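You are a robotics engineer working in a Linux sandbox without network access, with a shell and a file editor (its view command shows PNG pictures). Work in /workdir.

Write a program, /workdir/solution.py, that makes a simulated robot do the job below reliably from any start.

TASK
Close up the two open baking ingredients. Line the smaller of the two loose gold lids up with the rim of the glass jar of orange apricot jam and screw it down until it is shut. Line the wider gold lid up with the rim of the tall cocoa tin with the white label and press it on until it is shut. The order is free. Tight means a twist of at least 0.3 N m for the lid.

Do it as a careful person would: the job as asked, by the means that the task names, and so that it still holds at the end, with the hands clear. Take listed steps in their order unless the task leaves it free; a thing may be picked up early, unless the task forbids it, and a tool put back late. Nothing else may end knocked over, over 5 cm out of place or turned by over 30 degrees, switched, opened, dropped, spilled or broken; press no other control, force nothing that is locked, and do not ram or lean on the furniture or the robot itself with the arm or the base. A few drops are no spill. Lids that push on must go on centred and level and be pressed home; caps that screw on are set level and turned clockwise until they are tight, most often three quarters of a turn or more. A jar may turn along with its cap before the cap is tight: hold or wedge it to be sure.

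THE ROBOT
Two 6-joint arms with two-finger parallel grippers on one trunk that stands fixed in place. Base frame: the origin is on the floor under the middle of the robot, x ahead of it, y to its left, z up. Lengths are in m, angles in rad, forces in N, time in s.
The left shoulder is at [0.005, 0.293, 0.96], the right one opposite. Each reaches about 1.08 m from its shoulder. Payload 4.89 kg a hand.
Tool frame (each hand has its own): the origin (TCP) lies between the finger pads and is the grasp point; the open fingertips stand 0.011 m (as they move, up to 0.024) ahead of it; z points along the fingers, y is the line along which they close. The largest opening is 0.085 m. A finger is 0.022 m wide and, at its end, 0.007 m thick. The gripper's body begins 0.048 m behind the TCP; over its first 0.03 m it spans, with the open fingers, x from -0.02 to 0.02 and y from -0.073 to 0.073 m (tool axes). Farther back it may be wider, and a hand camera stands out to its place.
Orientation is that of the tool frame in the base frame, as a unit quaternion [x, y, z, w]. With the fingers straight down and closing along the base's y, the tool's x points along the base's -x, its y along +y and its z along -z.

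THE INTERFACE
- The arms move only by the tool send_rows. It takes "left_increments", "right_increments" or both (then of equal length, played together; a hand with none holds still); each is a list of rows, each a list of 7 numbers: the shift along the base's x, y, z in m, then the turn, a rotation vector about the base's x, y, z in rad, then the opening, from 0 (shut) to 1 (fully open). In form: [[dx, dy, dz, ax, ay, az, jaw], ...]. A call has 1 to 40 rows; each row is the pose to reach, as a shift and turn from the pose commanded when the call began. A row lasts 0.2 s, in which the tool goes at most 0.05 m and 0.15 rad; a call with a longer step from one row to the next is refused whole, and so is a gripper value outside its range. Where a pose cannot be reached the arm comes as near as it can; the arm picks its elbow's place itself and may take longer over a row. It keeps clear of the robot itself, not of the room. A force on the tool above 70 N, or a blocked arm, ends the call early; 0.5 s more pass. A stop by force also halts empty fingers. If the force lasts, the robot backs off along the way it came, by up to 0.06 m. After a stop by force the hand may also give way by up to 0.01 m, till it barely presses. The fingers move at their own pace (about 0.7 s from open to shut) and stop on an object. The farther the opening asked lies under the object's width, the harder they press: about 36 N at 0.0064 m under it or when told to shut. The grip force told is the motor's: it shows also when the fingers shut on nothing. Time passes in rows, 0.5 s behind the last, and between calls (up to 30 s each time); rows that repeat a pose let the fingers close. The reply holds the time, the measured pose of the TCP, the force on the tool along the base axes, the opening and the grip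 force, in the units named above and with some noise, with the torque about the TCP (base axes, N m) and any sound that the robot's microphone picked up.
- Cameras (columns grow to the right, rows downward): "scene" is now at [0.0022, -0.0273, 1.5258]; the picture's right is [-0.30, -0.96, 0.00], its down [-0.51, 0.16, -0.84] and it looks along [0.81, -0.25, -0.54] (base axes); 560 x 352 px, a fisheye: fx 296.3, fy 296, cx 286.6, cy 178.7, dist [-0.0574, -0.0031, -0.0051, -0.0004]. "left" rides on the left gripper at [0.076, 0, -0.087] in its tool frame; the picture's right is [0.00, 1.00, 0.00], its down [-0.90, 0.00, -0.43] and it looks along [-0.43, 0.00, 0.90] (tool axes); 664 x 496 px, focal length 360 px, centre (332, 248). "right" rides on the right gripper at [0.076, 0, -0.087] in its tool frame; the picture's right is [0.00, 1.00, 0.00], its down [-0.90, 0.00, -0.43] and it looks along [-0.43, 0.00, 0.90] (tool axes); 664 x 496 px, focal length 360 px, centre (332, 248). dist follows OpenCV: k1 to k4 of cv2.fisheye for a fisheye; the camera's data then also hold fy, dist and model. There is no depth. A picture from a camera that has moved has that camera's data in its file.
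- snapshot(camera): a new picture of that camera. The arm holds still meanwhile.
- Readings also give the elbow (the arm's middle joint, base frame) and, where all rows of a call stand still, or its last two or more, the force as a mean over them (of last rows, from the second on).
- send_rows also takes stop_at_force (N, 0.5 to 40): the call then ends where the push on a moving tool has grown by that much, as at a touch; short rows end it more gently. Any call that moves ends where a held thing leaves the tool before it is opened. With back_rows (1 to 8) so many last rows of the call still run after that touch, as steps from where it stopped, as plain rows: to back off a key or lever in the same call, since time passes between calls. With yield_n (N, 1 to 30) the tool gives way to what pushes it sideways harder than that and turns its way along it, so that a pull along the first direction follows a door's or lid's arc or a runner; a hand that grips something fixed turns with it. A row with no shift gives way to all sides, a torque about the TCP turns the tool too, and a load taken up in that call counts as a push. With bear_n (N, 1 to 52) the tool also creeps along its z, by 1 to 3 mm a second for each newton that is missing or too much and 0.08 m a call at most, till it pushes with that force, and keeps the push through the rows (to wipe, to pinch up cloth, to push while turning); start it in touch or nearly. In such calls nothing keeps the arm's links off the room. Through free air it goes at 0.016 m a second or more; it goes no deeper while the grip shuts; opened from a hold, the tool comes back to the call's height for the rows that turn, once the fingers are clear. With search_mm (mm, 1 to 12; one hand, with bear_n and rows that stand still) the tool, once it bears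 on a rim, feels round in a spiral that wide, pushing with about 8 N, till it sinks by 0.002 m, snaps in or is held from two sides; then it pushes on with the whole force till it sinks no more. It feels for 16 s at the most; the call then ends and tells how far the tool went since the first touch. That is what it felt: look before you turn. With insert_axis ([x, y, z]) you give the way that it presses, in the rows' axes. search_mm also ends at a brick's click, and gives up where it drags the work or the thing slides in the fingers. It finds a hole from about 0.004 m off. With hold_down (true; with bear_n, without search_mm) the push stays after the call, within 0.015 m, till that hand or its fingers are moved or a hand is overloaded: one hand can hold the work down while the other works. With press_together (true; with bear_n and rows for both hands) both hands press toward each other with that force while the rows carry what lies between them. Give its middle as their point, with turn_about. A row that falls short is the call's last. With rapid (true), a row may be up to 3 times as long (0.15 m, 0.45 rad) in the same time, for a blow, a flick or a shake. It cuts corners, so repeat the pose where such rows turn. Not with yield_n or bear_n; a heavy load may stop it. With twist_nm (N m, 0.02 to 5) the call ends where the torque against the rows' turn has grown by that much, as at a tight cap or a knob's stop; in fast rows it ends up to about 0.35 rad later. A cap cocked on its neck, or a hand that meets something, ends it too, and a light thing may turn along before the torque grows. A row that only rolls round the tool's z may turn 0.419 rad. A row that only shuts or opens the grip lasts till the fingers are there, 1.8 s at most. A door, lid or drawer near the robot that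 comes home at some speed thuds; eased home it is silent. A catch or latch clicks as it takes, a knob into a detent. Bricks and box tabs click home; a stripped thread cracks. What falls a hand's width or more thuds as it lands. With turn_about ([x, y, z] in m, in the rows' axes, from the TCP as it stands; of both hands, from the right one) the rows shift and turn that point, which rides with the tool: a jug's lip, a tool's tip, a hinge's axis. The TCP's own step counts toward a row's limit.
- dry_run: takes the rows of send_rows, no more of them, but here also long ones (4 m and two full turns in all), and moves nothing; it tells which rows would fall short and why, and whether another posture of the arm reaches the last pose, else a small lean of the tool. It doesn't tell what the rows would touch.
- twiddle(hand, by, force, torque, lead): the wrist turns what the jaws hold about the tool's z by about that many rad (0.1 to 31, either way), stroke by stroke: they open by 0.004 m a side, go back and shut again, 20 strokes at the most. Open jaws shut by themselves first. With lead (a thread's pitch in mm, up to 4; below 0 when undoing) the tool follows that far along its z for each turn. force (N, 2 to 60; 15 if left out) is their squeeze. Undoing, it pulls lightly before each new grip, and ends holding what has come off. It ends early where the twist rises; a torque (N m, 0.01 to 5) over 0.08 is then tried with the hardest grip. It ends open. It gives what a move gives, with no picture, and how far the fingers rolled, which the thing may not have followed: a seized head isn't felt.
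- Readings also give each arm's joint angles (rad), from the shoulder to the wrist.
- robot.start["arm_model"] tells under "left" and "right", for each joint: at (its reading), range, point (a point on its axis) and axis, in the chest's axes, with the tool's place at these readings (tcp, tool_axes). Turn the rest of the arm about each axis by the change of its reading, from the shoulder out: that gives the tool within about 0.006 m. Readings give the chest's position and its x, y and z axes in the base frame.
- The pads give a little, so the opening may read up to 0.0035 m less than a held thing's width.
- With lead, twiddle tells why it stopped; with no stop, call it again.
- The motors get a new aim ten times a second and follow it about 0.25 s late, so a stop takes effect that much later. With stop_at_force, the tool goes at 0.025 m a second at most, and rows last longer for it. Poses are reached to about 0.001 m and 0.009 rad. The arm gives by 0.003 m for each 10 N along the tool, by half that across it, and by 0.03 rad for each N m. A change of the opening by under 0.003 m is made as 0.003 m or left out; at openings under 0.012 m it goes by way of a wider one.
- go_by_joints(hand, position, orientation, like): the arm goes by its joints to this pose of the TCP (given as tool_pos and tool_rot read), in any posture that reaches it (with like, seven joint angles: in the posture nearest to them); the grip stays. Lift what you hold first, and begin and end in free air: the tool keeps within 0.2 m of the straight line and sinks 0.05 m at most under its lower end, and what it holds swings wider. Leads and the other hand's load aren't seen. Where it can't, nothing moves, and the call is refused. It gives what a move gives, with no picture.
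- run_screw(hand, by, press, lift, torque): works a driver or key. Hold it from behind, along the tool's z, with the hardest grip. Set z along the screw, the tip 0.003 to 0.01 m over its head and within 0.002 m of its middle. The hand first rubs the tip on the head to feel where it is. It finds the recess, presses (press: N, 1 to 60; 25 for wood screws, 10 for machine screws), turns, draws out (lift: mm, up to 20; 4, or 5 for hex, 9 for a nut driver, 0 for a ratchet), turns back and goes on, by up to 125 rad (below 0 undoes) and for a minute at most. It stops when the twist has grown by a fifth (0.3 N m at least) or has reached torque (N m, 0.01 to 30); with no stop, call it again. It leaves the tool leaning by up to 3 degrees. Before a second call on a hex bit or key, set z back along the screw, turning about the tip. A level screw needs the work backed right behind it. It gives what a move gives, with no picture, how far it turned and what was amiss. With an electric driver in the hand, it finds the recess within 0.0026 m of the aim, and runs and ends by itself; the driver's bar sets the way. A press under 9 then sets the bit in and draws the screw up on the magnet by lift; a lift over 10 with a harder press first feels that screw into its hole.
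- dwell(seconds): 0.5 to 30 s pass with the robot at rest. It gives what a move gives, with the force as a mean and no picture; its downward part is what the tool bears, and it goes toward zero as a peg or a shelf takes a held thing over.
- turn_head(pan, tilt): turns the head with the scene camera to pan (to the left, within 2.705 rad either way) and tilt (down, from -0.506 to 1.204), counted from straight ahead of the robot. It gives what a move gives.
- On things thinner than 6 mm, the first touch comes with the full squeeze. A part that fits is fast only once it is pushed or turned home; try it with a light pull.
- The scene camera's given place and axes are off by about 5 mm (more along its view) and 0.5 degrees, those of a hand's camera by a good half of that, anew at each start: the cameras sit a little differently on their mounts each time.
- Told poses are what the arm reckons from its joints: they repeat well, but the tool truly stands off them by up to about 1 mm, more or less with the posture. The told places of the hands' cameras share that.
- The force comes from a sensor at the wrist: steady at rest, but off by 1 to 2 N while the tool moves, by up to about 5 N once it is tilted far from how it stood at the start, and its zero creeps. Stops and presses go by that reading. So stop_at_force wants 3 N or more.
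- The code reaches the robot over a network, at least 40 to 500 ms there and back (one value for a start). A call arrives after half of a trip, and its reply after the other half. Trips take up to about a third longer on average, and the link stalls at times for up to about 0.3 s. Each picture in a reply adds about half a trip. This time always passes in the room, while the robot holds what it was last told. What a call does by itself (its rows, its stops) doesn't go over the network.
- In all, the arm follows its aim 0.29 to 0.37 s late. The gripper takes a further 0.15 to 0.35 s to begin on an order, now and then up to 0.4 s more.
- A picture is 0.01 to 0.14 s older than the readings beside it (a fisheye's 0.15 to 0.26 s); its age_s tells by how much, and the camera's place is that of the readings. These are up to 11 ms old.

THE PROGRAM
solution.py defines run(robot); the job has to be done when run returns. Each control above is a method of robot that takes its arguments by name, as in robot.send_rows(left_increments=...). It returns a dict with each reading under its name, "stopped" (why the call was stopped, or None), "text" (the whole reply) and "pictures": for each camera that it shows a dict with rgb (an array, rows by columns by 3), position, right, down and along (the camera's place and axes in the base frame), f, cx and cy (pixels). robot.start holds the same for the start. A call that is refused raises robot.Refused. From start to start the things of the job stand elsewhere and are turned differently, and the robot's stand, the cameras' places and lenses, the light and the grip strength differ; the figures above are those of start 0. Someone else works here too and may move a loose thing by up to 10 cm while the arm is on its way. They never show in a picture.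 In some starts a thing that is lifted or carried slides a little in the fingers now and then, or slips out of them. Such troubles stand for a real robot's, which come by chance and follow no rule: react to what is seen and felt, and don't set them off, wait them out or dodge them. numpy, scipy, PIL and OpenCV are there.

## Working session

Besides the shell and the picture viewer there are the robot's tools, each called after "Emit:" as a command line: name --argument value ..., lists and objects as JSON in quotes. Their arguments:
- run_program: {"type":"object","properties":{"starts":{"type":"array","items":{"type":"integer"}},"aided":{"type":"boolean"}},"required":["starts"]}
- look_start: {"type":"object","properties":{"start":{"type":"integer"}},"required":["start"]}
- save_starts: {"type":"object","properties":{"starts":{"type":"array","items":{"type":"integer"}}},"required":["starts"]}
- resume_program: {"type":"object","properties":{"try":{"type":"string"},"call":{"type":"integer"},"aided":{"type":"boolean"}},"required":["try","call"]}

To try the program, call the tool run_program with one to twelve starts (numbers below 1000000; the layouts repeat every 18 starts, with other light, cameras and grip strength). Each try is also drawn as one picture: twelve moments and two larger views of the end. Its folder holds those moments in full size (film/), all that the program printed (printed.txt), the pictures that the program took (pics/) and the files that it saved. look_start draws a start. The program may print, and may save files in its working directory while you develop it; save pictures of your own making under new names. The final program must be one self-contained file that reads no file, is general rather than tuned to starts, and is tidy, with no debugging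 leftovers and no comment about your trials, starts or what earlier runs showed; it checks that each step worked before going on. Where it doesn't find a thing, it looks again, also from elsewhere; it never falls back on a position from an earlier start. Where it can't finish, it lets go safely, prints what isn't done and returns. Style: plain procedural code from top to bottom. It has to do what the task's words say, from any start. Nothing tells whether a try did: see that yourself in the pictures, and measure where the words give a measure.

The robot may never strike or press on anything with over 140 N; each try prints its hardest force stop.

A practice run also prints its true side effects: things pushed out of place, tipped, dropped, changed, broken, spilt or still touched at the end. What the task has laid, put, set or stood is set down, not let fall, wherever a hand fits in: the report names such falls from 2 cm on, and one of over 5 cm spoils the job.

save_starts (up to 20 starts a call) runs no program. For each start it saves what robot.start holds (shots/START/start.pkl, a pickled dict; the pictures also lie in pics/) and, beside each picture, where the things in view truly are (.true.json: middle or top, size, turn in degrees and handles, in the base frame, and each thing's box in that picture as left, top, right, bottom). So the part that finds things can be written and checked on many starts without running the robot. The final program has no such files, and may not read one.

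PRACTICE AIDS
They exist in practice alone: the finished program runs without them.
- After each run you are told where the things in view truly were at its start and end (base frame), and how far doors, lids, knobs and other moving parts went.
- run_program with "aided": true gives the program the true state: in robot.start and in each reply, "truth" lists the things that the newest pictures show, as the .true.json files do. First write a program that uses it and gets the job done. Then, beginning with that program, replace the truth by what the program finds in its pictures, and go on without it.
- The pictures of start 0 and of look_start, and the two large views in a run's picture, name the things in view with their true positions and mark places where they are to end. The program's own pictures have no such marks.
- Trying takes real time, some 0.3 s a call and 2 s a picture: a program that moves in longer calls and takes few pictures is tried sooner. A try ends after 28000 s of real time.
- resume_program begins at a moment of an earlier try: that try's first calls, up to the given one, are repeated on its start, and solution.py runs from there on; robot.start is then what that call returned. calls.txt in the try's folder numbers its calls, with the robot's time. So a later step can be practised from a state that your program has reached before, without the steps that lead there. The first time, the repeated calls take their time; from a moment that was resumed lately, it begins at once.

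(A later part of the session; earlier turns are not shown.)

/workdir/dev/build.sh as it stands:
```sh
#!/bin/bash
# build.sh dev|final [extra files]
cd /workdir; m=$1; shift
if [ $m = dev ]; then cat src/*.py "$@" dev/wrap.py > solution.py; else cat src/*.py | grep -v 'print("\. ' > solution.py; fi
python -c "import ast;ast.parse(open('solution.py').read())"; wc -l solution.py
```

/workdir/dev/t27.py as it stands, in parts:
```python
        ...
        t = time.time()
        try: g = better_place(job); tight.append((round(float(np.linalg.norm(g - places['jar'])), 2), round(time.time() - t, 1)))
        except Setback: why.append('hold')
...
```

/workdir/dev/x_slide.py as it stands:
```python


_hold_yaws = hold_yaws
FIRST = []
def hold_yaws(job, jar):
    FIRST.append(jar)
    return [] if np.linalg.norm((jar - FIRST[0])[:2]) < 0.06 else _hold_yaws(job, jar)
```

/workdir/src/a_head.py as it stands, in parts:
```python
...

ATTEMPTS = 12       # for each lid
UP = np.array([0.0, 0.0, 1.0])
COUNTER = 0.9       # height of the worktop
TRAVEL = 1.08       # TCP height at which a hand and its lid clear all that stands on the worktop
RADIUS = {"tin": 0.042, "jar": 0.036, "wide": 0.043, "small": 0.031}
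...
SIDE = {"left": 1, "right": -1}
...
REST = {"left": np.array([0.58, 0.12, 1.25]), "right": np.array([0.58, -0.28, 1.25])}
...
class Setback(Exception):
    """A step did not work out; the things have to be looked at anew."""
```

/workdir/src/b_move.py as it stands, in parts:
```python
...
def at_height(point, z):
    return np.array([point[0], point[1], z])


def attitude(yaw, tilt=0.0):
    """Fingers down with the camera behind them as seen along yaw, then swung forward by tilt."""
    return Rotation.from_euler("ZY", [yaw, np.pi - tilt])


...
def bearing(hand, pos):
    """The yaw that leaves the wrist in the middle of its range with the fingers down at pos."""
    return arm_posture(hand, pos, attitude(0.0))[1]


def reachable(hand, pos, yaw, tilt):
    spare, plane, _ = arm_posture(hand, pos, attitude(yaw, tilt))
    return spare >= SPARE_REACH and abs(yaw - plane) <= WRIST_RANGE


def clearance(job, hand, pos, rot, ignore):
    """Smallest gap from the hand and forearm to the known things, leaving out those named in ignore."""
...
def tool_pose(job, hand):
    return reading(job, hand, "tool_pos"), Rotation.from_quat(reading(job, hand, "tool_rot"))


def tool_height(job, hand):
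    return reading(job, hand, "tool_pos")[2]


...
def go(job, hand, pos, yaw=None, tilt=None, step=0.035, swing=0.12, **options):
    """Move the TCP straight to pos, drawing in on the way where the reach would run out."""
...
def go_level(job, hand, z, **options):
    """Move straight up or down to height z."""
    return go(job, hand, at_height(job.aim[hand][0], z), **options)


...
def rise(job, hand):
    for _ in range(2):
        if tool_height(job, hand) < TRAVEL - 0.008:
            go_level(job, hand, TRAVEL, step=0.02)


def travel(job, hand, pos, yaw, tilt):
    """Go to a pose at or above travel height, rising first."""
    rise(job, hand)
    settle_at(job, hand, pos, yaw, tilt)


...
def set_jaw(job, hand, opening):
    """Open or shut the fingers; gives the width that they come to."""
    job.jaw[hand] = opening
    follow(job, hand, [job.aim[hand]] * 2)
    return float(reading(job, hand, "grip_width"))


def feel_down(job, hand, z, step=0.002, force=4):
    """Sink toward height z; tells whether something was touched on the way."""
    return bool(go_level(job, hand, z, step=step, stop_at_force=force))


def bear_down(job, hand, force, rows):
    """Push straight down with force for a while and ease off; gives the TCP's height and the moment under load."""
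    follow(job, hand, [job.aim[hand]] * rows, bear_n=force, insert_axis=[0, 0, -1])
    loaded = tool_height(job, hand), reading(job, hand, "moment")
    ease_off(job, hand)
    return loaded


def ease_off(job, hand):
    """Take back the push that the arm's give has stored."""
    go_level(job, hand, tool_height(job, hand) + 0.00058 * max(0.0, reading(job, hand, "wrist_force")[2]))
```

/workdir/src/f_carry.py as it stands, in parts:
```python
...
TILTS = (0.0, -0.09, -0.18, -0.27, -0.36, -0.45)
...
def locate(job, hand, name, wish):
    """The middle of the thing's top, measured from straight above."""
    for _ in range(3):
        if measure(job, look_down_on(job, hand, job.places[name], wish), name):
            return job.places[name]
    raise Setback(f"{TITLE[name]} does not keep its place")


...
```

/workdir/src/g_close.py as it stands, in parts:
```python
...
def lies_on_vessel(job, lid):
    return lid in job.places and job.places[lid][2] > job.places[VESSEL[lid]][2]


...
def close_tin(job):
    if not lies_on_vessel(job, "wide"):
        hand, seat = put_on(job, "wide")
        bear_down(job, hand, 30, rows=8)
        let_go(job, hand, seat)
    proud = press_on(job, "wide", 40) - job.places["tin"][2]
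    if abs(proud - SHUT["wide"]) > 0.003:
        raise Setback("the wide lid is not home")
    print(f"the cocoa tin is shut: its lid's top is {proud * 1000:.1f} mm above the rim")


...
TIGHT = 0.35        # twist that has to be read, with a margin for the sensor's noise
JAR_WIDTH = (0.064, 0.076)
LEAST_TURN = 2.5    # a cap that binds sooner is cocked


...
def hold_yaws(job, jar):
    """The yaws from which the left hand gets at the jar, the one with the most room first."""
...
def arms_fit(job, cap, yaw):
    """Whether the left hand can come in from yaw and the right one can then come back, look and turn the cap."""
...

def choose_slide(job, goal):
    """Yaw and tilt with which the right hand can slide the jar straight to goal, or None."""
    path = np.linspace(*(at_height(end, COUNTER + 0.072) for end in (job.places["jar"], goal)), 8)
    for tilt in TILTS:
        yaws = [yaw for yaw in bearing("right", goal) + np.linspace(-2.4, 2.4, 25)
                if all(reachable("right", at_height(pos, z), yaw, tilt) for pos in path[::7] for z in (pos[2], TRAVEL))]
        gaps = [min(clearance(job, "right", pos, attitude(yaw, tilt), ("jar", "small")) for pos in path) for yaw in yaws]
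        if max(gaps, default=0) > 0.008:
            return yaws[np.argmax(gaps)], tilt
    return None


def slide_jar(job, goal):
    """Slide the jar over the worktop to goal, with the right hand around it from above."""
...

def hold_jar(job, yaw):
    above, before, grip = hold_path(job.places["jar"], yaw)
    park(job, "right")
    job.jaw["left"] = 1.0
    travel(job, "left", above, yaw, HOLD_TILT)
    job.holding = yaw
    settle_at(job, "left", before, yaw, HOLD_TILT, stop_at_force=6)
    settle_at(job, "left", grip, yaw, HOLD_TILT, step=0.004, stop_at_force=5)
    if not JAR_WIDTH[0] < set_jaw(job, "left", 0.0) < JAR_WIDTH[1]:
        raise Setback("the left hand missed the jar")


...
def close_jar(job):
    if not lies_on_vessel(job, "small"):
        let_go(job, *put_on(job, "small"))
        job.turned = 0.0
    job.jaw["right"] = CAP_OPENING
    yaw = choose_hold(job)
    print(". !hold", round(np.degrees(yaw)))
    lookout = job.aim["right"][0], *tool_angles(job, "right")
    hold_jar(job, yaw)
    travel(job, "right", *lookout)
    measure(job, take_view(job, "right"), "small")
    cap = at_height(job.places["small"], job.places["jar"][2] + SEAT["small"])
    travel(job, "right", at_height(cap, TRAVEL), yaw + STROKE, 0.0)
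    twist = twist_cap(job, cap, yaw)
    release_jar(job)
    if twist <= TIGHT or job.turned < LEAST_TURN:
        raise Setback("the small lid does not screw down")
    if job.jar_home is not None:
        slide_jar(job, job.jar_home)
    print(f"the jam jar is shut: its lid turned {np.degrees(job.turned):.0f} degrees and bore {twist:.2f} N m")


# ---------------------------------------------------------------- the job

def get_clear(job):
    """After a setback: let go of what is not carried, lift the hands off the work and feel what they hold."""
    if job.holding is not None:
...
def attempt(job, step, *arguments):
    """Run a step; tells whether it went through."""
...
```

```bash
cd /workdir; cat src/c_cam.py src/d_find.py src/e_fit.py; cat dev/wrap.py dev/lg.sh dev/show.py dev/forces.sh; ls runs | tail -8
```

```text
# ---------------------------------------------------------------- pictures

FREE_ROWS = 300     # the fingers stay below this row of a hand camera's picture


def make_view(picture, mount):
    """A picture with its camera's place and projection, corrected by mount (turn, shift)."""
    axes = np.array([picture["right"], picture["down"], picture["along"]], float).T
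    lens = np.array([[picture["f"], 0, picture["cx"]], [0, picture["f"], picture["cy"]], [0, 0, 1]])
    return SimpleNamespace(rgb=picture["rgb"], eye=np.array(picture["position"]) + axes @ mount[3:],
                           matrix=lens @ (axes @ Rotation.from_rotvec(mount[:3]).as_matrix()).T)


def take_picture(job, hand):
    return job.robot.snapshot(camera=hand)["pictures"][hand]


def take_view(job, hand):
    return make_view(take_picture(job, hand), job.mount[hand])


def project(view, points):
    rays = (points - view.eye) @ view.matrix.T
    return rays[..., :2] / rays[..., 2:]


def onto_counter(view, pixels):
    rays = np.c_[pixels, np.ones(len(pixels))] @ np.linalg.inv(view.matrix).T
    return view.eye + rays * (COUNTER - view.eye[2]) / rays[:, 2:]


def plan_view(view, image, corner, cell, size):
    """The image as a map of the level plane through corner; columns run along x, rows along y."""
    homography = view.matrix @ np.c_[[cell, 0, 0], [0, cell, 0], corner - view.eye]
    return cv2.warpPerspective(image, homography, size, flags=cv2.INTER_LINEAR | cv2.WARP_INVERSE_MAP)


def free_area(view):
    mask = np.zeros(view.rgb.shape[:2], np.float32)
    mask[4:FREE_ROWS, 4:-4] = 1
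    return mask


def match_counter(first, second, reach):
    """Pixels of two views that show the same specks of the worktop."""
    size, half = 600, 12
    cell = (first.eye[2] - COUNTER) / 400
    middle = np.mean([onto_counter(view, [[332, 150]])[0] for view in (first, second)], axis=0)
    corner = middle - np.array([1, 1, 0]) * cell * size / 2
    maps, shared = [], np.ones((size, size), np.float32)
    for view in (first, second):
        grey = plan_view(view, view.rgb.mean(axis=2, dtype=np.float32), corner, cell, (size, size))
        maps.append(cv2.GaussianBlur(grey, (0, 0), 1) - cv2.GaussianBlur(grey, (0, 0), 5))
        shared *= plan_view(view, free_area(view), corner, cell, (size, size))
    shared = cv2.erode(shared, np.ones((2 * half + 1, 2 * half + 1)))
    wide, pairs = half + reach, []
    for y, x in itertools.product(range(wide, size - wide, 2 * half), repeat=2):
        if shared[y, x] < 0.99:
            continue
        fit = cv2.matchTemplate(maps[1][y - wide:y + wide + 1, x - wide:x + wide + 1],
                                maps[0][y - half:y + half + 1, x - half:x + half + 1], cv2.TM_CCOEFF_NORMED)
        j, i = np.unravel_index(fit.argmax(), fit.shape)
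        if fit[j, i] < 0.7 or min(i, j) == 0 or max(i, j) == 2 * reach:
            continue
        before, after = np.array([fit[j, i - 1], fit[j - 1, i]]), np.array([fit[j, i + 1], fit[j + 1, i]])
        sharpness = 2 * fit[j, i] - before - after
        if sharpness.min() > 0.05:
            shift = np.array([i, j]) - reach + (after - before) / (2 * sharpness)
            pairs.append([[x, y, 0], [x + shift[0], y + shift[1], 0]])
    points = corner + cell * np.reshape(pairs, (-1, 2, 3))
    return project(first, points[:, 0]), project(second, points[:, 1])


def mismatch(mount, pictures, matches, spread):
    views = [make_view(picture, mount) for picture in pictures]
    gaps = [(onto_counter(views[i], a) - onto_counter(views[j], b))[:, :2] for (i, j), (a, b) in matches.items()]
    return np.r_[np.concatenate(gaps).ravel() / 0.0005, mount / spread]


def calibrate(pictures):
    """How the camera really sits on its mount: the turn and shift that make its views of the worktop agree."""
    mount, spread = np.zeros(6), np.repeat([0.005, 0.003], 3)
    for reach, loss in ((18, "soft_l1"), (5, "cauchy")):
        views = [make_view(picture, mount) for picture in pictures]
        matches = {(i, j): match_counter(views[i], views[j], reach)
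                   for i, j in itertools.combinations(range(len(views)), 2)}
        mount = least_squares(mismatch, mount, loss=loss, x_scale=spread, args=(pictures, matches, spread)).x
    return mount


# ---------------------------------------------------------------- finding the things

MAP_CORNER, MAP_CELL, MAP_SIZE = np.array([0.40, -0.66]), 0.0015, (440, 800)
CIRCLE = {"tin": 0.0385, "jar": 0.0355, "wide": 0.040, "small": 0.0297}
JAM_LEVEL = 0.068
STATIONS = [{"left": [(0.68, 0.20), (0.68, 0.02)], "right": [(0.68, -0.34), (0.68, -0.16)]},
            {"left": [(0.58, 0.10), (0.78, 0.20), (0.68, 0.38)], "right": [(0.58, -0.08), (0.78, -0.24), (0.68, -0.50)]}]


def yellowness(rgb):
    rgb = rgb.astype(np.float32)
    return (rgb[..., 1] - rgb[..., 2]) / (rgb.max(axis=-1) + 20)


def circle_map(view, name, height):
    """For each place on the map, how well the view shows the thing's circle at that height, from 0 to 1."""
    radius, corner = CIRCLE[name], at_height(MAP_CORNER, COUNTER + height)
    colour = yellowness(view.rgb)
    image = np.sqrt(view.rgb.mean(axis=2, dtype=np.float32) / 255) if name == "tin" else np.clip(colour, 0, 0.4)
    image, free, warm = (plan_view(view, layer, corner, MAP_CELL, MAP_SIZE)
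                         for layer in (image, free_area(view), np.float32(colour > 0.18)))
    slope = cv2.Sobel(image, -1, 1, 0, scale=1 / 8) + 1j * cv2.Sobel(image, -1, 0, 1, scale=1 / 8)
    edges = cv2.blur(np.dstack([(slope**2).real, (slope**2).imag, np.abs(slope)**2]), (2, 2), anchor=(0, 0))
    edges = edges[..., :2] / (edges[..., 2:] + 0.02**2) * free[..., None]
    steps = np.arange(-32, 33) * MAP_CELL
    offset = steps + 1j * steps[:, None] + (1 + 1j) * MAP_CELL / 2
    ring = np.exp(-0.5 * ((np.abs(offset) - radius) / 0.001)**2)
    ring, disc = ring / ring.sum(), np.abs(offset) < 0.8 * radius
    turn = ring * np.exp(2j * np.angle(offset))
    roundness = cv2.filter2D(edges[..., 0], -1, turn.real) + cv2.filter2D(edges[..., 1], -1, turn.imag)
    fill = cv2.filter2D(warm, -1, disc / disc.sum())
    return np.maximum(roundness, 0) * (1 - fill if name == "tin" else np.minimum(1, 2 * fill))


def find(views, name, heights, least, taken):
    """Where, at one of these heights, the views best agree on the thing's circle; None if they do not."""
    places = MAP_CORNER + MAP_CELL * np.dstack(np.meshgrid(*map(np.arange, MAP_SIZE)))
    found = None
    for height in heights:
        score = np.sort([circle_map(view, name, height) for view in views], axis=0)[-3:].mean(axis=0)
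        for place in taken:
            score[np.linalg.norm(places - place[:2], axis=2) < 0.045] = 0
        best = np.unravel_index(score.argmax(), score.shape)
        print(". find", name, height, places[best].round(3), score[best].round(2))
        if score[best] > least:
            least, found = score[best], at_height(places[best], COUNTER + height)
    return found


def identify(job, views):
    """The middle of the top of each thing that the views show."""
    places = {}
    for lid, vessel in VESSEL.items():
        if lid not in job.held.values():
            place = find(views, lid, [HEIGHT[lid]], 0.62, places.values())
            if place is None:
                place = find(views, lid, HEIGHT[vessel] + np.linspace(0.004, HEIGHT[lid], 3), 0.48, places.values())
                if place is not None:
                    places[vessel] = at_height(place, COUNTER + HEIGHT[vessel])
            if place is not None:
                places[lid] = place
    for vessel, height in (("tin", HEIGHT["tin"]), ("jar", JAM_LEVEL)):
        if vessel not in places:
            place = find(views, vessel, [height], 0.35, places.values())
            if place is not None:
                places[vessel] = at_height(place, COUNTER + HEIGHT[vessel])
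    return places


def survey(job, wanted):
    """Look over the worktop with both hands, and from further places if a wanted thing is missing."""
    views = []
    for stations in STATIONS:
        for hand in SIDE:
            park(job, OTHER[hand])
            pictures = []
            for k, station in enumerate(stations[hand]):
                for yaw in (-1.5, 0.0, 1.5)[::(-1)**k]:
                    travel(job, hand, at_height(station, 1.2), yaw, 0.0)
                    pictures.append(take_picture(job, hand))
            if hand not in job.mount:
                job.mount[hand] = calibrate(pictures)
            views += [make_view(picture, job.mount[hand]) for picture in pictures]
        job.places = identify(job, views)
        job.spots += [job.places[lid] for lid in VESSEL if lid in job.places and job.places[lid][2] < COUNTER + 0.02]
        missing = [name for name in wanted if name not in job.places and name not in job.held.values()]
        if not missing:
            return
    raise Setback("cannot find " + " or ".join(TITLE[name] for name in missing))


# ---------------------------------------------------------------- measuring closely

SPOKES = np.array([heading(a) for a in np.arange(90) * np.pi / 45])
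LEVEL = Rotation.identity()
MOUTH = {"tin": np.arange(0.0370, 0.0400, 0.0003), "jar": np.arange(0.0235, 0.0300, 0.0003)}
MOUTH_CLEAR = {"tin": 0.25, "jar": 0.06}
LID_SHAPE = {"wide": (0.0400, 0.0410, 0.0165, 0.0338),      # top radius, skirt radius and depth, groove radius
             "small": (0.0295, 0.0303, 0.0137, 0.0241)}


def sample(view, image, points):
    pixels = project(view, points).astype(np.float32).reshape(len(points), -1, 2)
    values = cv2.remap(image, pixels, None, cv2.INTER_LINEAR, borderMode=cv2.BORDER_REPLICATE)
    return values.reshape(points.shape[:-1] + image.shape[2:])


def climb(score, spans):
    """The offset, within about spans, at which score(offsets, blur) peaks, searched on ever finer grids."""
    best, step, counts = np.zeros(3), 0.0008, np.round(np.array(spans) / 0.0008)
    for blur in (0.0007, 0.0005, 0.0004, 0.0004):
        trials = best + step * np.array(list(itertools.product(*(np.arange(-n, n + 1) for n in counts))))
        scores = np.concatenate([score(part, blur) for part in np.array_split(trials, len(trials) // 500 + 1)])
        best, step, counts = trials[scores.argmax()], step / 2, 2 * np.sign(counts)
    return best, scores.max()


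def fit_mouth(view, name, guess):
    """Middle of the tin's or jar's mouth seen from above, where its rings are concentric, or None."""
    image = np.sqrt(view.rgb.astype(np.float32) / 255)

    def score(offsets, blur):
        inner, outer = (sample(view, image, guess + offsets[:, None, None] + (MOUTH[name][:, None, None] + gap) * SPOKES)
                        for gap in (-blur, blur))
        return (np.tanh((outer - inner) / 0.08).mean(axis=2)**2).mean(axis=(1, 2))

    offset, quality = climb(score, (0.01, 0.01, 0))
    print(". mouth", name, np.round(offset * 1e3, 1), round(quality, 2))
    return guess + offset if quality > MOUTH_CLEAR[name] else None


def lid_images(view):
    """Where the picture is gold or glaring, and its colours in two gradations."""
    shade = view.rgb.astype(np.float32) / 255
    return np.clip(np.maximum(yellowness(view.rgb) / 0.3, (shade[..., 1] - 0.9) / 0.08), 0, 1), shade, np.sqrt(shade)


def line_contrast(view, shade, points, across):
    before, line, after = (sample(view, shade, points + side * across) for side in (-1, 0, 1))
    return (np.maximum(0, ((line - before) * (line - after)).sum(axis=2)) + 1e-4)**0.25


def lid_evidence(view, name, images, tops, frame, blur):
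    """For each trial place of a lid's top, with its axes along frame: how the gold ends at its outline,
    how sharp that outline is, and the contrast of its groove and of its near edge."""
    top_radius, skirt_radius, skirt_depth, groove_radius = LID_SHAPE[name]
    gold, shade, tone = images
    tops, spokes = tops[:, None], frame.apply(SPOKES)
    near = ((view.eye - tops) * spokes).sum(axis=2) > skirt_radius
    outline = tops + np.where(near[..., None], skirt_radius * spokes - skirt_depth * frame.apply(UP), top_radius * spokes)
    ending, edge = (sample(view, image, outline - gap * spokes) - sample(view, image, outline + gap * spokes)
                    for image, gap in ((gold, blur + 0.001), (tone, blur)))
    return np.mean([ending / np.sqrt(np.abs(ending) + 0.02), np.tanh(np.linalg.norm(edge, axis=2) / 0.15),
                    line_contrast(view, shade, tops + groove_radius * spokes, 0.0017 * spokes),
                    line_contrast(view, shade, tops + (top_radius - 0.0006) * spokes, 0.002 * spokes) * near], axis=2).T


def fit_lid(view, name, guess, frame, spans, axes=LEVEL):
    """The middle of the lid's top, sought within spans of guess along axes, and how well it fits there."""
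    images = lid_images(view)

    def score(offsets, blur):
        return lid_evidence(view, name, images, guess + axes.apply(offsets), frame, blur) @ [0.4, 1, 0.7, 1]

    offset, quality = climb(score, spans)
    print(". lid", name, np.round(offset * 1e3, 1), round(quality, 2), lid_evidence(view, name, images, guess + axes.apply(offset[None]), frame, 0.0005)[0].round(2))
    return guess + axes.apply(offset), quality


def fit_lying_lid(view, name, guess):
    """Middle of the top of a lid that lies level near guess, or None."""
    top, quality = fit_lid(view, name, guess, LEVEL, (0.012, 0.012, 0))
    return top if quality > 1.2 else None


def track_held_lid(job, hand, view):
    """Whether the held lid has slid in the fingers and whether it is seen clearly; notes where it sits now."""
    pos, rot = tool_pose(job, hand)
    offset, tilt = job.grip[hand]
    known = (view, job.held[hand], pos + rot.apply(offset), rot * attitude(0.0, tilt).inv())
    _, stayed = fit_lid(*known, (0.001, 0.001, 0), rot)
    top, moved = fit_lid(*known, (0.014, 0.001, 0.022), rot)
    seen = rot.inv().apply(top - pos)
    slid = moved > stayed + 0.12 and np.linalg.norm(seen - offset) > 0.0025
    if slid:
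        print(". !slid", (seen * 1e3).round(1), round(moved - stayed, 2))
        job.grip[hand] = seen, tilt
    return slid, moved > 1.5




# ======== development wrapper (not part of the final program) ========
_run = run
TRUTH = {}
def run(robot):
    import sys, pickle, io, contextlib, traceback
    log = []
    out = sys.stdout
    def note(r):
        for t in r.get('truth', []) or []:
            n = t['name']
            if n == 'lid': n = 'wide' if max(t['size']) > 0.075 else 'small'
            n = {'cocoa tin': 'tin', 'apricot jam jar': 'jar'}.get(n, n)
            if n in TRUTH and n in TITLE and 'centre' in t and np.linalg.norm(np.subtract(t['centre'], TRUTH[n]['centre'])) > 0.008 and n not in VESSEL:
                print('TRUTH moved', n, TRUTH[n]['centre'], t['centre'])
            TRUTH[n] = t
    class Proxy:
        Refused = robot.Refused
        start = robot.start
        n = 0
        last = robot.start
        def __getattr__(self, name):
            def call(**kw):
                f = sys._getframe(1); chain = []
                while f and f.f_code.co_name != 'run': chain.append(f.f_code.co_name); f = f.f_back
                tag = '<'.join(c for c in chain if c not in ('follow', 'take_picture', 'take_view') and not c.startswith('<'))
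                r = getattr(robot, name)(**kw); Proxy.n += 1; note(r)
                if name == 'snapshot':
                    h = kw['camera']
                    log.append(dict(tag=tag, n=Proxy.n, hand=h, pic=r['pictures'][h], truth=dict(TRUTH), seen=[t['name'] for t in r.get('truth', [])],
                                    tcp=Proxy.last.get(h + '_tool_pos'), rot=Proxy.last.get(h + '_tool_rot'), width=Proxy.last.get(h + '_grip_width')))
                    print(f'#{Proxy.n} pic{len(log) - 1} {tag[:30]}', *[(n, *TRUTH[n]['centre'], TRUTH[n].get('tilt')) for n in (('wide', 'tin') if 'close_tin' in tag else ('small', 'jar')) if n in TRUTH])
                elif name != 'dry_run':
                    Proxy.last = r
                    h = kw.get('hand') or ('left' if 'left_increments' in kw else 'right')
                    more = [l.split('; the comm')[0][:150] for l in r['text'].split('\n') if not l.startswith(('left_', 'right_', 'chest', 'head', 'time_s', 'left joints', 'right joints'))]
                    opts = ','.join(f'{k}={v}' for k, v in kw.items() if not k.endswith('increments') and k != 'insert_axis')
                    print(f"#{Proxy.n} t{r['time_s']} {tag[:40]} {h[0]} {opts} p{r[h + '_tool_pos']} F{r[h + '_wrist_force']} M{r[h + '_moment']} w{r[h + '_grip_width']}/{r[h + '_finger_force']} {more or ''}")
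                return r
            return call
    note(robot.start)
    buf = io.StringIO()
    with contextlib.redirect_stdout(buf):
        try: _run(Proxy())
        except Exception: traceback.print_exc(file=buf)
    open('log.txt', 'w').write(buf.getvalue())
    pickle.dump(log, open('log.pkl', 'wb'))
    print('; '.join(l.replace('. !', '') for l in buf.getvalue().split('\n') if l and (l[0] not in '#.' or l.startswith('. !')))[:3000])
#!/bin/bash
# lg.sh run from to
grep -v -E "survey|<park" /workdir/runs/$1/log.txt | sed -e 's/, /,/g' -e 's/ M\[[^,]*,[^,]*,/ M[/' -e 's/stop_at_force/sf/' -e 's/go<//' -e 's/np.float64//g' | sed -n "$2,$3p" | cut -c1-${4:-190}
import sys,pickle,cv2,numpy as np
out,cols,sc=sys.argv[1],int(sys.argv[2]),float(sys.argv[3]); ims=[]
for a in sys.argv[4:]:
    run,tags=a.split(':'); L=pickle.load(open(f'runs/{run}/log.pkl','rb'))
    for t in tags.split(','):
        es=[L[int(t)]] if t.isdigit() else [e for e in L if e['tag']==t]
        for e in es:
            i=cv2.resize(e['pic']['rgb'][:,:,::-1].copy(),None,fx=sc,fy=sc,interpolation=cv2.INTER_AREA)
            cv2.putText(i,f"{run} {e['tag']} {e['hand']}",(4,14),0,0.45,(0,255,0),1); ims.append(i)
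while len(ims)%cols: ims.append(np.zeros_like(ims[0]))
cv2.imwrite(out,np.vstack([np.hstack(ims[k:k+cols]) for k in range(0,len(ims),cols)]))
#!/bin/bash
# forces in free-air moves
cd /workdir; python - "$@" <<'P'
import sys,glob,re,numpy as np
for d in sorted(sum((glob.glob(f'runs/{p}*') for p in sys.argv[1:]),[])):
    for l in open(d+'/log.txt'):
        m=re.match(r'#\d+ t\S+ (\S+) .* F(\[.*?\])',l)
        if m and re.search('travel|rise|park|release|let_go',m.group(1)) and (np.linalg.norm(eval(m.group(2)))>(7 if 'hold_j' in m.group(1) or 'release' in m.group(1) else 3.5) or 'short' in l): print(d[5:],l[:210].strip())
P
024_start51
025_start51
026_start51
027_start51
028_start0
028_start1
028_start4
028_start51
```

```bash
cd /workdir; cp -r src dev/src_before_move; python - <<'P'
p='src/g_close.py'; s=open(p).read()
a=s.index('def choose_slide'); b=s.index('def hold_jar')
s=s[:a]+'''def choose_move(job, start, goal):
    """Yaw and tilt with which the right hand can move the jar straight from start to goal, or None."""
    path = np.linspace(at_height(start, JAR_GRIP), at_height(goal, JAR_GRIP), 12)
    for name, place in job.places.items():
        if name not in ("jar", "small") and np.hypot(*(path - place)[:, :2].T).min() < RADIUS["jar"] + RADIUS[name] + 0.01:
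            return None
    for tilt in TILTS:
        yaws = [yaw for yaw in bearing("right", goal) + np.linspace(-2.4, 2.4, 25)
                if all(reachable("right", at_height(end, z), yaw, tilt) for end in (start, goal) for z in (JAR_GRIP, TRAVEL))]
        gaps = [min(clearance(job, "right", pos, attitude(yaw, tilt), ("jar", "small")) for pos in path) for yaw in yaws]
        if max(gaps, default=0) > 0.008:
            return yaws[np.argmax(gaps)], tilt
    return None


def move_jar(job, goal):
    """Carry the jar to goal just above the worktop, with the right hand around it from above."""
    plan = choose_move(job, job.places["jar"], goal)
    if plan is None:
        raise Setback("there is no free way for the jar")
    start = locate(job, "right", "small" if lies_on_vessel(job, "small") else "jar", plan[0])
    job.jaw["right"] = 1.0
    travel(job, "right", at_height(start, TRAVEL), *plan)
    if feel_down(job, "right", JAR_GRIP, step=0.004) or not JAR_WIDTH[0] < set_jaw(job, "right", 0.0) < JAR_WIDTH[1]:
        raise Setback("the right hand missed the jar")
    go_level(job, "right", JAR_GRIP + 0.008, step=0.002)
    blocked = go(job, "right", at_height(goal, JAR_GRIP + 0.008), step=0.004, stop_at_force=8)
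    feel_down(job, "right", JAR_GRIP - 0.004)
    set_jaw(job, "right", 1.0)
    rise(job, "right")
    if blocked:
        raise Setback("the jar did not get to its new place")
    for name in ("jar", "small"):
        if name == "jar" or lies_on_vessel(job, name):
            job.places[name] = at_height(goal, job.places[name][2])


def better_place(job):
    """The nearest other place, amid the things of the job, where both hands can work on the jar."""
    jar = job.places["jar"]
    known = np.array([*job.spots, *job.places.values()])
    xs, ys = (np.arange(known[:, k].min() - 0.04 * k, known[:, k].max() + 0.05, 0.02) for k in (0, 1))
    for goal in sorted((np.array([x, y, jar[2]]) for x in xs for y in ys), key=lambda goal: np.linalg.norm(goal - jar)):
        if (np.linalg.norm(goal - jar) > 0.025 and reachable("right", at_height(goal, TRAVEL), 0.0, 0.0)
                and sum(yaw < 0.1 for yaw in hold_yaws(job, goal)) >= 2
                and choose_move(job, jar, goal) and choose_move(job, goal, job.jar_home)):
            return goal
    raise Setback("the left hand cannot get at the jar")


def choose_hold(job):
    """The yaw from which the left hand is to hold the jar, which is first moved aside if there is none."""
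    for _ in range(3):
        cap = locate(job, "right", "small", 0.0)
        job.places["jar"] = at_height(cap, job.places["jar"][2])
        for yaw in hold_yaws(job, cap):
            if arms_fit(job, cap, yaw):
                return yaw
        if job.jar_home is None:
            job.jar_home = job.places["jar"]
        move_jar(job, better_place(job))
    raise Setback("the left hand cannot get at the jar")


'''+s[b:]
s=s.replace('''JAR_WIDTH = (0.064, 0.076)
''','''JAR_WIDTH = (0.064, 0.076)
JAR_GRIP = COUNTER + 0.072
''')
s=s.replace('''    if job.jar_home is not None:
        slide_jar(job, job.jar_home)
    print(f"the jam jar is shut: its lid turned {np.degrees(job.turned):.0f} degrees and bore {twist:.2f} N m")
''','''    print(f"the jam jar is shut: its lid turned {np.degrees(job.turned):.0f} degrees and bore {twist:.2f} N m")


def put_jar_back(job):
    if np.linalg.norm(job.places["jar"] - job.jar_home) > 0.01:
        move_jar(job, job.jar_home)
''')
s=s.replace('''        bear_down(job, hand, 30, rows=8)
''','''        feel_down(job, hand, tool_height(job, hand) - 0.012, force=30)
        ease_off(job, hand)
''')
a=s.index('def run(robot)')
s=s[:a]+'''def persist(job, step, *wanted):
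    """Look for the wanted things and try the step, anew after each setback; tells whether it went through."""
    for _ in range(ATTEMPTS):
        if attempt(job, survey, wanted) and attempt(job, step):
            return True
        attempt(job, get_clear)
    attempt(job, empty_hands)
    return False


def run(robot):
    job = SimpleNamespace(robot=robot, reply=robot.start, jaw=dict.fromkeys(SIDE, 1.0), held=dict.fromkeys(SIDE),
                          grip={}, mount={}, places={}, spots=[], holding=None, turned=0.0, jar_home=None)
    job.aim = {hand: tool_pose(job, hand) for hand in SIDE}
    if not persist(job, close_tin, "wide", "tin"):
        print("not done: the cocoa tin is not shut")
    if not persist(job, close_jar, "small", "jar"):
        print("not done: the jam jar is not shut")
    if job.jar_home is not None and not persist(job, put_jar_back, "jar"):
        print("not done: the jam jar is not back in its place")
    for hand in SIDE:
        attempt(job, travel, hand, REST[hand], 0.0, 0.0)
'''
open(p,'w').write(s)
p='src/a_head.py'; s=open(p).read()
s=s.replace('ATTEMPTS = 12       # for each lid','ATTEMPTS = 12       # for each step')
open(p,'w').write(s)
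P
sed -i 's/try: g = better_place(job)/job.jar_home = places["jar"]\n        try: g = better_place(job)/' dev/t27.py
dev/build.sh dev dev/x_slide.py; cat dev/off.py; grep -l "left the tool" runs/*/log.txt | head -30
```

```text
1075 solution.py
import pickle,os,sys,glob,time
import numpy as np,cv2
src=''.join(open(f).read() for f in sorted(glob.glob('/workdir/src/*.py')))
exec(compile(src,'core','exec'))
def load(run):
    L=pickle.load(open(f'/workdir/runs/{run}/log.pkl','rb'))
    f=f'/workdir/runs/{run}/mount.pkl'
    if not os.path.exists(f):
        pickle.dump({h:calibrate([e['pic'] for e in L if e['hand']==h and e['tag'].startswith('survey')][:6]) for h in('left','right')},open(f,'wb'))
    M=pickle.load(open(f,'rb'))
    for e in L: e['v']=make_view(e['pic']  ,M[e['hand']])
    return L
R14=[f'014_start{s}' for s in(18,19,20,22,25,28,30,31,32,33,34,35)]
R11=[f'011_start{s}' for s in(1,2,3,5,6,7,8,9,11,12,13)]
runs/007_start1/log.txt
runs/011_start1/log.txt
runs/011_start10/log.txt
runs/011_start11/log.txt
runs/011_start12/log.txt
runs/011_start13/log.txt
runs/011_start2/log.txt
runs/011_start3/log.txt
runs/011_start5/log.txt
runs/011_start6/log.txt
runs/011_start7/log.txt
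runs/011_start8/log.txt
runs/011_start9/log.txt
runs/015_start10/log.txt
runs/020_start2/log.txt
```

```bash
cd /workdir; time python dev/t27.py 1 150 2>&1 | tail -12
```

```text
[(0.06, 0.1), (0.06, 0.1), (0.08, 0.5), (0.04, 0.2), (0.03, 0.1), (0.1, 0.3), (0.03, 0.1), (0.05, 0.3), (0.09, 0.4), (0.05, 0.1), (0.07, 0.5), (0.03, 0.1), (0.04, 0.2), (0.03, 0.1), (0.04, 0.1), (0.06, 0.3), (0.04, 0.2), (0.06, 0.3), (0.05, 0.3), (0.08, 0.4)]
real	0m30.771s
user	0m30.760s
sys	0m0.072s
```

Emit:
run_program --starts '[51,2,7,13]'

```text
start 51: the program ran to its end; ended at 461 s after 206 calls; force stops 0; side effects: none; picture: runs/029_start51/film.png
truly, at the start (base frame, m): apricot jam jar middle [0.703, -0.286, 0.951], turned -150.0 degrees; cocoa tin middle [0.743, -0.168, 0.963], turned -148.0 degrees; lid middle [0.68, 0.13, 0.909], turned -90.0 degrees; lid middle [0.67, -0.04, 0.907], turned -90.0 degrees
truly, at the end (base frame, m): apricot jam jar middle [0.703, -0.286, 0.951], turned -150.0 degrees; cocoa tin middle [0.743, -0.167, 0.963], turned -147.0 degrees; lid middle [0.703, -0.286, 1.0], turned -64.0 degrees; lid middle [0.743, -0.167, 1.02], turned -81.0 degrees
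truly, parts that move: top drawer slides from 0 (shut) to 475 (open) mm: 0 at the start, 0 to 0 on the way, 0 at the end; second drawer slides from 0 (shut) to 475 (open) mm: 0 at the start, 0 to 0 on the way, 0 at the end; left middle cupboard door turns from 0 (shut) to 108 (open) degrees: 0 at the start, 0 to 0 on the way, 0 at the end
grasp 13 0.0845 -0.6; grip [ 0.8  0.3 -3.7] 0.0; slid [ 0.   0.4 -6.5] 0.57; slid [  0.5   0.2 -10.4] 0.53; seated 0 -0.8 [-0. -0.]; pressed 1.0288; the cocoa tin is shut: its lid's top is 2.8 mm above the rim; grasp 7 0.0605 0.5; grip [-0.6  0.5  5.4] 0.0; seated 0 -0.9 [-0.2 -0.2]; hold 5; the jam jar is shut: its lid turned 274 degrees and bore 0.54 N m

start 2: the program ran to its end; ended at 555 s after 237 calls; force stops 0; side effects: none; picture: runs/029_start2/film.png
truly, at the start (base frame, m): apricot jam jar middle [0.641, -0.208, 0.951], turned -17.0 degrees; cocoa tin middle [0.73, -0.03, 0.963], turned -90.0 degrees; lid middle [0.63, 0.08, 0.909], turned -90.0 degrees; lid middle [0.62, -0.09, 0.907], turned -90.0 degrees; side plate middle [0.858, 0.229, 0.916], turned -70.0 degrees; side plate middle [0.858, 0.23, 0.91], turned -90.0 degrees
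truly, at the end (base frame, m): apricot jam jar middle [0.64, -0.208, 0.951], turned -15.0 degrees; cocoa tin middle [0.73, -0.03, 0.963], turned -90.0 degrees; lid middle [0.64, -0.208, 1.0], turned -18.0 degrees; lid middle [0.73, -0.03, 1.02], turned -92.0 degrees; teaspoon middle [0.834, -0.099, 0.942], turned 23.0 degrees
truly, parts that move: top drawer slides from 0 (shut) to 475 (open) mm: 0 at the start, 0 to 0 on the way, 0 at the end; second drawer slides from 0 (shut) to 475 (open) mm: 0 at the start, 0 to 0 on the way, 0 at the end; left middle cupboard door turns from 0 (shut) to 108 (open) degrees: 0 at the start, 0 to 0 on the way, 0 at the end
grasp 17 0.0851 -0.6; grip [ 0.7  0.3 -3.1] 0.0; seated 0 -0.9 [ 0.2 -0.4]; pressed 1.0284; the cocoa tin is shut: its lid's top is 2.4 mm above the rim; grasp 5 0.0611 -0.1; grip [-0.1 -0.1  5.3] 0.0; seated 0 -0.9 [ 0.1 -0.4]; setback: the jar did not get to its new place; hold 5; the jam jar is shut: its lid turned 274 degrees and bore 0.51 N m

start 7: the program ran to its end; ended at 546 s after 221 calls; force stops 0; side effects: none; picture: runs/029_start7/film.png
truly, at the start (base frame, m): apricot jam jar middle [0.631, -0.337, 0.951], turned 178.0 degrees; cocoa tin middle [0.83, -0.03, 0.963], turned -90.0 degrees; lid middle [0.72, -0.09, 0.907], turned -90.0 degrees
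truly, at the end (base frame, m): apricot jam jar middle [0.63, -0.335, 0.951], turned 177.0 degrees; cocoa tin middle [0.83, -0.03, 0.963], turned -91.0 degrees; lid middle [0.63, -0.335, 1.0], turned -17.0 degrees; lid middle [0.83, -0.03, 1.02], turned -90.0 degrees
truly, parts that move: top drawer slides from 0 (shut) to 475 (open) mm: 0 at the start, 0 to 0 on the way, 0 at the end; second drawer slides from 0 (shut) to 475 (open) mm: 0 at the start, 0 to 0 on the way, 0 at the end; left middle cupboard door turns from 0 (shut) to 108 (open) degrees: 0 at the start, 0 to 0 on the way, 0 at the end
grasp 19 0.0851 -10.2; grasp 8 0.0848 -0.2; grip [ 0.6  0.2 -2. ] -0.18; seated 0 -0.8 [0.1 0. ]; pressed 1.0283; the cocoa tin is shut: its lid's top is 2.3 mm above the rim; grasp 8 0.0605 -0.2; grip [0.2 0.4 5.5] 0.0; seated 0 -0.9 [ 0.4 -0.2]; hold -25; the jam jar is shut: its lid turned 262 degrees and bore 0.52 N m

start 13: the program ran to its end; ended at 1890 s after 979 calls; force stops 0; side effects: none; picture: runs/029_start13/film.png
truly, at the start (base frame, m): apricot jam jar middle [0.663, -0.336, 0.951], turned 153.0 degrees; cocoa tin middle [0.733, 0.233, 0.963], turned -80.0 degrees
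truly, at the end (base frame, m): apricot jam jar middle [0.663, -0.336, 0.951], turned 153.0 degrees; cocoa tin middle [0.733, 0.233, 0.963], turned -81.0 degrees; lid middle [0.733, 0.233, 1.02], turned -84.0 degrees; lid middle [0.723, -0.052, 0.907], turned -48.0 degrees
truly, parts that move: top drawer slides from 0 (shut) to 475 (open) mm: 0 at the start, 0 to 0 on the way, 0 at the end; second drawer slides from 0 (shut) to 475 (open) mm: 0 at the start, 0 to 0 on the way, 0 at the end; left middle cupboard door turns from 0 (shut) to 108 (open) degrees: 0 at the start, 0 to 0 on the way, 0 at the end
grasp 19 0.0852 -8.2; setback: the fingers miss the wide lid; grasp 2 0.0852 -8.2; setback: the fingers miss the wide lid; grasp 3 0.0852 -0.7; grip [ 1.4  1.  -2.7] -0.09; seated 1 -0.8 [ 0.2 -0.4]; pressed 1.0287; the cocoa tin is shut: its lid's top is 2.7 mm above the rim; grasp 10 0.0607 0.3; grip [-0.2 -0.1  5.5] 0.0; setback: the small lid slipped out of the fingers; grasp 13 0.0612 0.2; grip [-0.1  0.4  6.1] 0.0; setback: the small lid slipped out of the fingers; grasp 13 0.0612 0.8; grip [-0.9  0.4  6.1] 0.0; slid [-3.6  0.5  6.5] 0.18; setback: the small lid needs a new grip; grasp 10 0.0607 1.0; grip [-1.1  0.   5.4] 0.0; setback: the small lid does not go onto the rim; slid [-1.7  0.6  2.9] 0.22; setback: the small lid needs a new grip; grasp 12 0.06 0.4; grip [0.  0.6 5.4] 0.0; setback: the small lid does not go onto the rim; setback: the small lid slipped out of the fingers; grasp 8 0.0607 1.0; grip [-1.   0.4  5.5] 0.0; slid [-2.  -0.   0.3] 0.41; setback: the small lid does not go onto the rim; slid [ -1.9   0.4 -17.4] 0.66; setback: the small lid needs a new grip; grasp 12 0.0604 0.3; grip [-0.7  0.2  5.2] 0.0; slid [-1.9  0.6  1.6] 0.41; setback: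 the small lid needs a new grip; grasp 12 0.06 1.2; grip [-1.7  0.1  5.9] 0.0; slid [1.3 0.7 6.2] 0.33; setback: the small lid needs a new grip; grasp 11 0.0612 0.6; grip [-1.  -0.1  5.3] 0.0; slid [ -8.4  -1.7 -15.6] 0.41; setback: the small lid needs a new grip; not done: the jam jar is not shut
```

```bash
cd /workdir; grep -n -E "setback|!grip|!pressed|!slid" runs/029_start13/log.txt | cut -c1-100 | head -20; grep -v -E "survey|<park" runs/029_start13/log.txt | grep -n -E "pressed|slipped" 
```

```text
53:setback: the fingers miss the wide lid
106:setback: the fingers miss the wide lid
156:. !grip [ 1.4  1.  -2.7] -0.09
195:. !pressed 1.0287
246:. !grip [-0.2 -0.1  5.5] 0.0
248:setback: the small lid slipped out of the fingers
299:. !grip [-0.1  0.4  6.1] 0.0
301:setback: the small lid slipped out of the fingers
353:. !grip [-0.9  0.4  6.1] 0.0
364:. !slid [-3.6  0.5  6.5] 0.18
371:setback: the small lid needs a new grip
420:. !grip [-1.1  0.   5.4] 0.0
567:setback: the small lid does not go onto the rim
610:. !slid [-1.7  0.6  2.9] 0.22
617:setback: the small lid needs a new grip
665:. !grip [0.  0.6 5.4] 0.0
812:setback: the small lid does not go onto the rim
838:setback: the small lid slipped out of the fingers
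890:. !grip [-1.   0.4  5.5] 0.0
901:. !slid [-2.  -0.   0.3] 0.41
116:. !pressed 1.0287
144:setback: the small lid slipped out of the fingers
171:setback: the small lid slipped out of the fingers
581:setback: the small lid slipped out of the fingers
```

View /workdir/runs/029_start13/film.png

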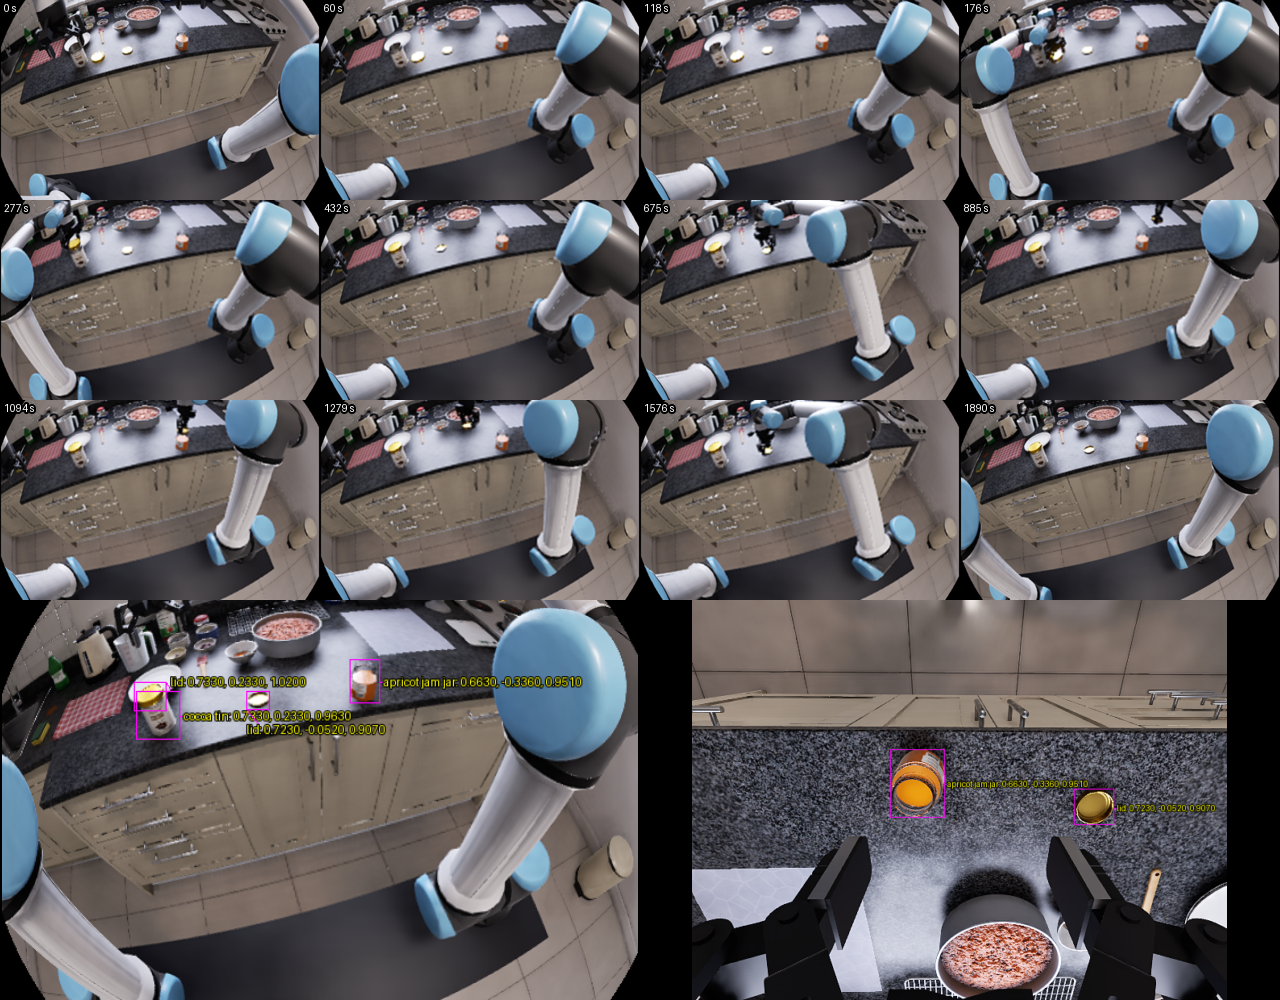

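```bash
cd /workdir; dev/lg.sh 029_start13 132 175 230; grep -E "pic[0-9]+ (grasp|check_grip)" runs/029_start13/log.txt | cut -c1-60 | head -24
```

```text
#183 t377.6 settle_at<grasp<pick_up<fetch<put_on< r sf=6 p[0.7198,-0.04,0.9333] F[0.6,0.2,0.3] M[0.0] w0.0772/0.0 
#184 pic66 grasp<pick_up<fetch<put_on<clo
. lid small [ 0.5 -0.3  0. ] 1.77 [0.98 0.87 0.44 0.24]
#185 t379.0 settle_at<grasp<pick_up<fetch<put_on< r  p[0.7208,-0.0405,0.9332] F[1.0,0.4,-0.1] M[-0.01] w0.0772/0.1 
#186 t381.4 go_level<feel_down<grasp<pick_up<fetc r sf=5 p[0.7205,-0.0402,0.9194] F[0.7,0.7,1.6] M[-0.01] w0.0772/0.0 
#187 t382.6 grasp<pick_up<fetch<put_on<close_jar< r sf=5 p[0.7205,-0.0401,0.9195] F[0.8,0.6,1.6] M[-0.01] w0.0772/0.0 
#188 t384.6 set_jaw<grasp<pick_up<fetch<put_on<close r  p[0.7205,-0.0401,0.9195] F[0.9,0.5,1.5] M[-0.01] w0.0607/42.4 
#189 pic67 grasp<pick_up<fetch<put_on<clo
. lid small [-6.3 -0.3  0. ] 1.76 [0.92 0.86 0.43 0.25]
. !grasp 10 0.0607 0.3
. !grip [-0.2 -0.1  5.5] 0.0
#190 t387.7 go_level<rise<pick_up<fetch<put_on<cl r  p[0.7203,-0.0401,1.0794] F[0.7,0.3,0.3] M[-0.03] w0.0424/1.8 ['heard: thud','stopped in row 10 (right hand): the held thing left the tool']
setback: the small lid slipped out of the fingers
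#191 t389.1 set_jaw<get_clear<attempt<persist r  p[0.7203,-0.0401,1.0794] F[0.7,0.7,0.4] M[-0.03] w0.0/34.5 
#192 t391.3 set_jaw<get_clear<attempt<persist r  p[0.7203,-0.0401,1.0795] F[0.7,0.6,0.4] M[-0.02] w0.0852/0.0 
#193 t401.9 get_clear<attempt<persist r seconds=10 p[0.7203,-0.0401,1.0795] F[0.6,0.7,0.5] M[-0.02] w0.0852/0.0 
. find wide 0.018 [ 0.664 -0.333] 0.41
. find wide 0.13 [0.73  0.233] 0.78
. find wide 0.137 [0.728 0.233] 0.6
. find wide 0.144 [0.728 0.225] 0.48
. find small 0.014 [ 0.752 -0.008] 0.86
. find jar 0.068 [ 0.663 -0.333] 0.6
. plan ('right',(-2.12979071483284),0.0)
#220 t460.7 settle_at<travel<look_down_on<locate< r  p[0.7125,-0.0643,1.0801] F[0.5,0.3,0.6] M[0.0] w0.0852/0.1 
#221 pic80 look_down_on<locate<pick_up<fe
. lid small [ 1.3 -0.4  0. ] 1.46 [0.74 0.95 0.35 0.  ]
#222 t462.5 settle_at<travel<pick_up<fetch<put_on r  p[0.7536,-0.0083,1.0802] F[-0.1,-0.7,0.2] M[-0.01] w0.0764/0.0 
#223 t469.4 settle_at<grasp<pick_up<fetch<put_on< r sf=6 p[0.7537,-0.0081,0.9329] F[0.4,0.6,0.4] M[-0.01] w0.0764/0.0 
#224 pic81 grasp<pick_up<fetch<put_on<clo
. lid small [ 0.4 -0.5  0. ] 1.48 [0.94 0.85 0.26 0.11]
#225 t470.9 settle_at<grasp<pick_up<fetch<put_on< r  p[0.7545,-0.0084,0.9331] F[0.1,0.4,0.3] M[0.0] w0.0764/0.0 
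#226 t473.3 go_level<feel_down<grasp<pick_up<fetc r sf=5 p[0.7541,-0.0084,0.92] F[0.2,-0.5,0.6] M[0.01] w0.0764/0.0 
#227 t474.6 grasp<pick_up<fetch<put_on<close_jar< r sf=5 p[0.7541,-0.0085,0.9201] F[0.6,-0.5,0.6] M[0.01] w0.0764/0.0 
#228 t477.5 set_jaw<grasp<pick_up<fetch<put_on<close r  p[0.7541,-0.0085,0.9201] F[0.5,-0.4,0.9] M[0.01] w0.0612/42.7 
#229 pic82 grasp<pick_up<fetch<put_on<clo
. lid small [-6.2  0.4  0. ] 1.48 [0.93 0.89 0.22 0.09]
. !grasp 13 0.0612 0.2
. !grip [-0.1  0.4  6.1] 0.0
#230 t479.5 go_level<rise<pick_up<fetch<put_on<cl r  p[0.7541,-0.0087,1.0136] F[0.7,-0.7,0.1] M[-0.01] w0.0295/2.1 ['stopped in row 6 (right hand): the held thing left the tool']
setback: the small lid slipped out of the fingers
#231 t481.3 go_level<rise<get_clear<attempt<persi r  p[0.7543,-0.0086,1.0801] F[0.4,0.2,-0.2] M[-0.02] w0.0/32.9 
#232 t482.7 set_jaw<get_clear<attempt<persist r  p[0.7543,-0.0086,1.0801] F[0.8,0.1,-0.1] M[-0.02] w0.0/33.5 
#233 t485.1 set_jaw<get_clear<attempt<persist r  p[0.7543,-0.0086,1.0801] F[0.8,0.2,-0.1] M[-0.01] w0.0848/0.1 
#234 t495.7 get_clear<attempt<persist r seconds=10 p[0.7543,-0.0086,1.0801] F[0.6,0.0,-0.1] M[-0.02] w0.0848/0.0 
#34 pic14 grasp<pick_up<fetch<put_on<clo
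#39 pic15 grasp<pick_up<fetch<put_on<clo
#76 pic30 grasp<pick_up<fetch<put_on<clo
#81 pic31 grasp<pick_up<fetch<put_on<clo
#118 pic46 grasp<pick_up<fetch<put_on<clo
#123 pic47 grasp<pick_up<fetch<put_on<clo
#127 pic49 check_grip<put_on<close_tin<at
#133 pic50 check_grip<seat_lid<put_on<clo
#139 pic51 check_grip<seat_lid<put_on<clo
#184 pic66 grasp<pick_up<fetch<put_on<clo
#189 pic67 grasp<pick_up<fetch<put_on<clo
#224 pic81 grasp<pick_up<fetch<put_on<clo
#229 pic82 grasp<pick_up<fetch<put_on<clo
#265 pic96 grasp<pick_up<fetch<put_on<clo
#270 pic97 grasp<pick_up<fetch<put_on<clo
#276 pic100 check_grip<put_on<close_jar<at
#314 pic114 grasp<pick_up<fetch<put_on<clo
#319 pic115 grasp<pick_up<fetch<put_on<clo
#325 pic118 check_grip<put_on<close_jar<at
#331 pic119 check_grip<seat_lid<put_on<clo
#337 pic120 check_grip<seat_lid<put_on<clo
#343 pic121 check_grip<seat_lid<put_on<clo
#349 pic122 check_grip<seat_lid<put_on<clo
#355 pic123 check_grip<seat_lid<put_on<clo
```

```bash
cd /workdir; python dev/show.py dev/m.png 3 0.62 029_start13:66,67,80,81,82,100
```

```text
(no output)
```

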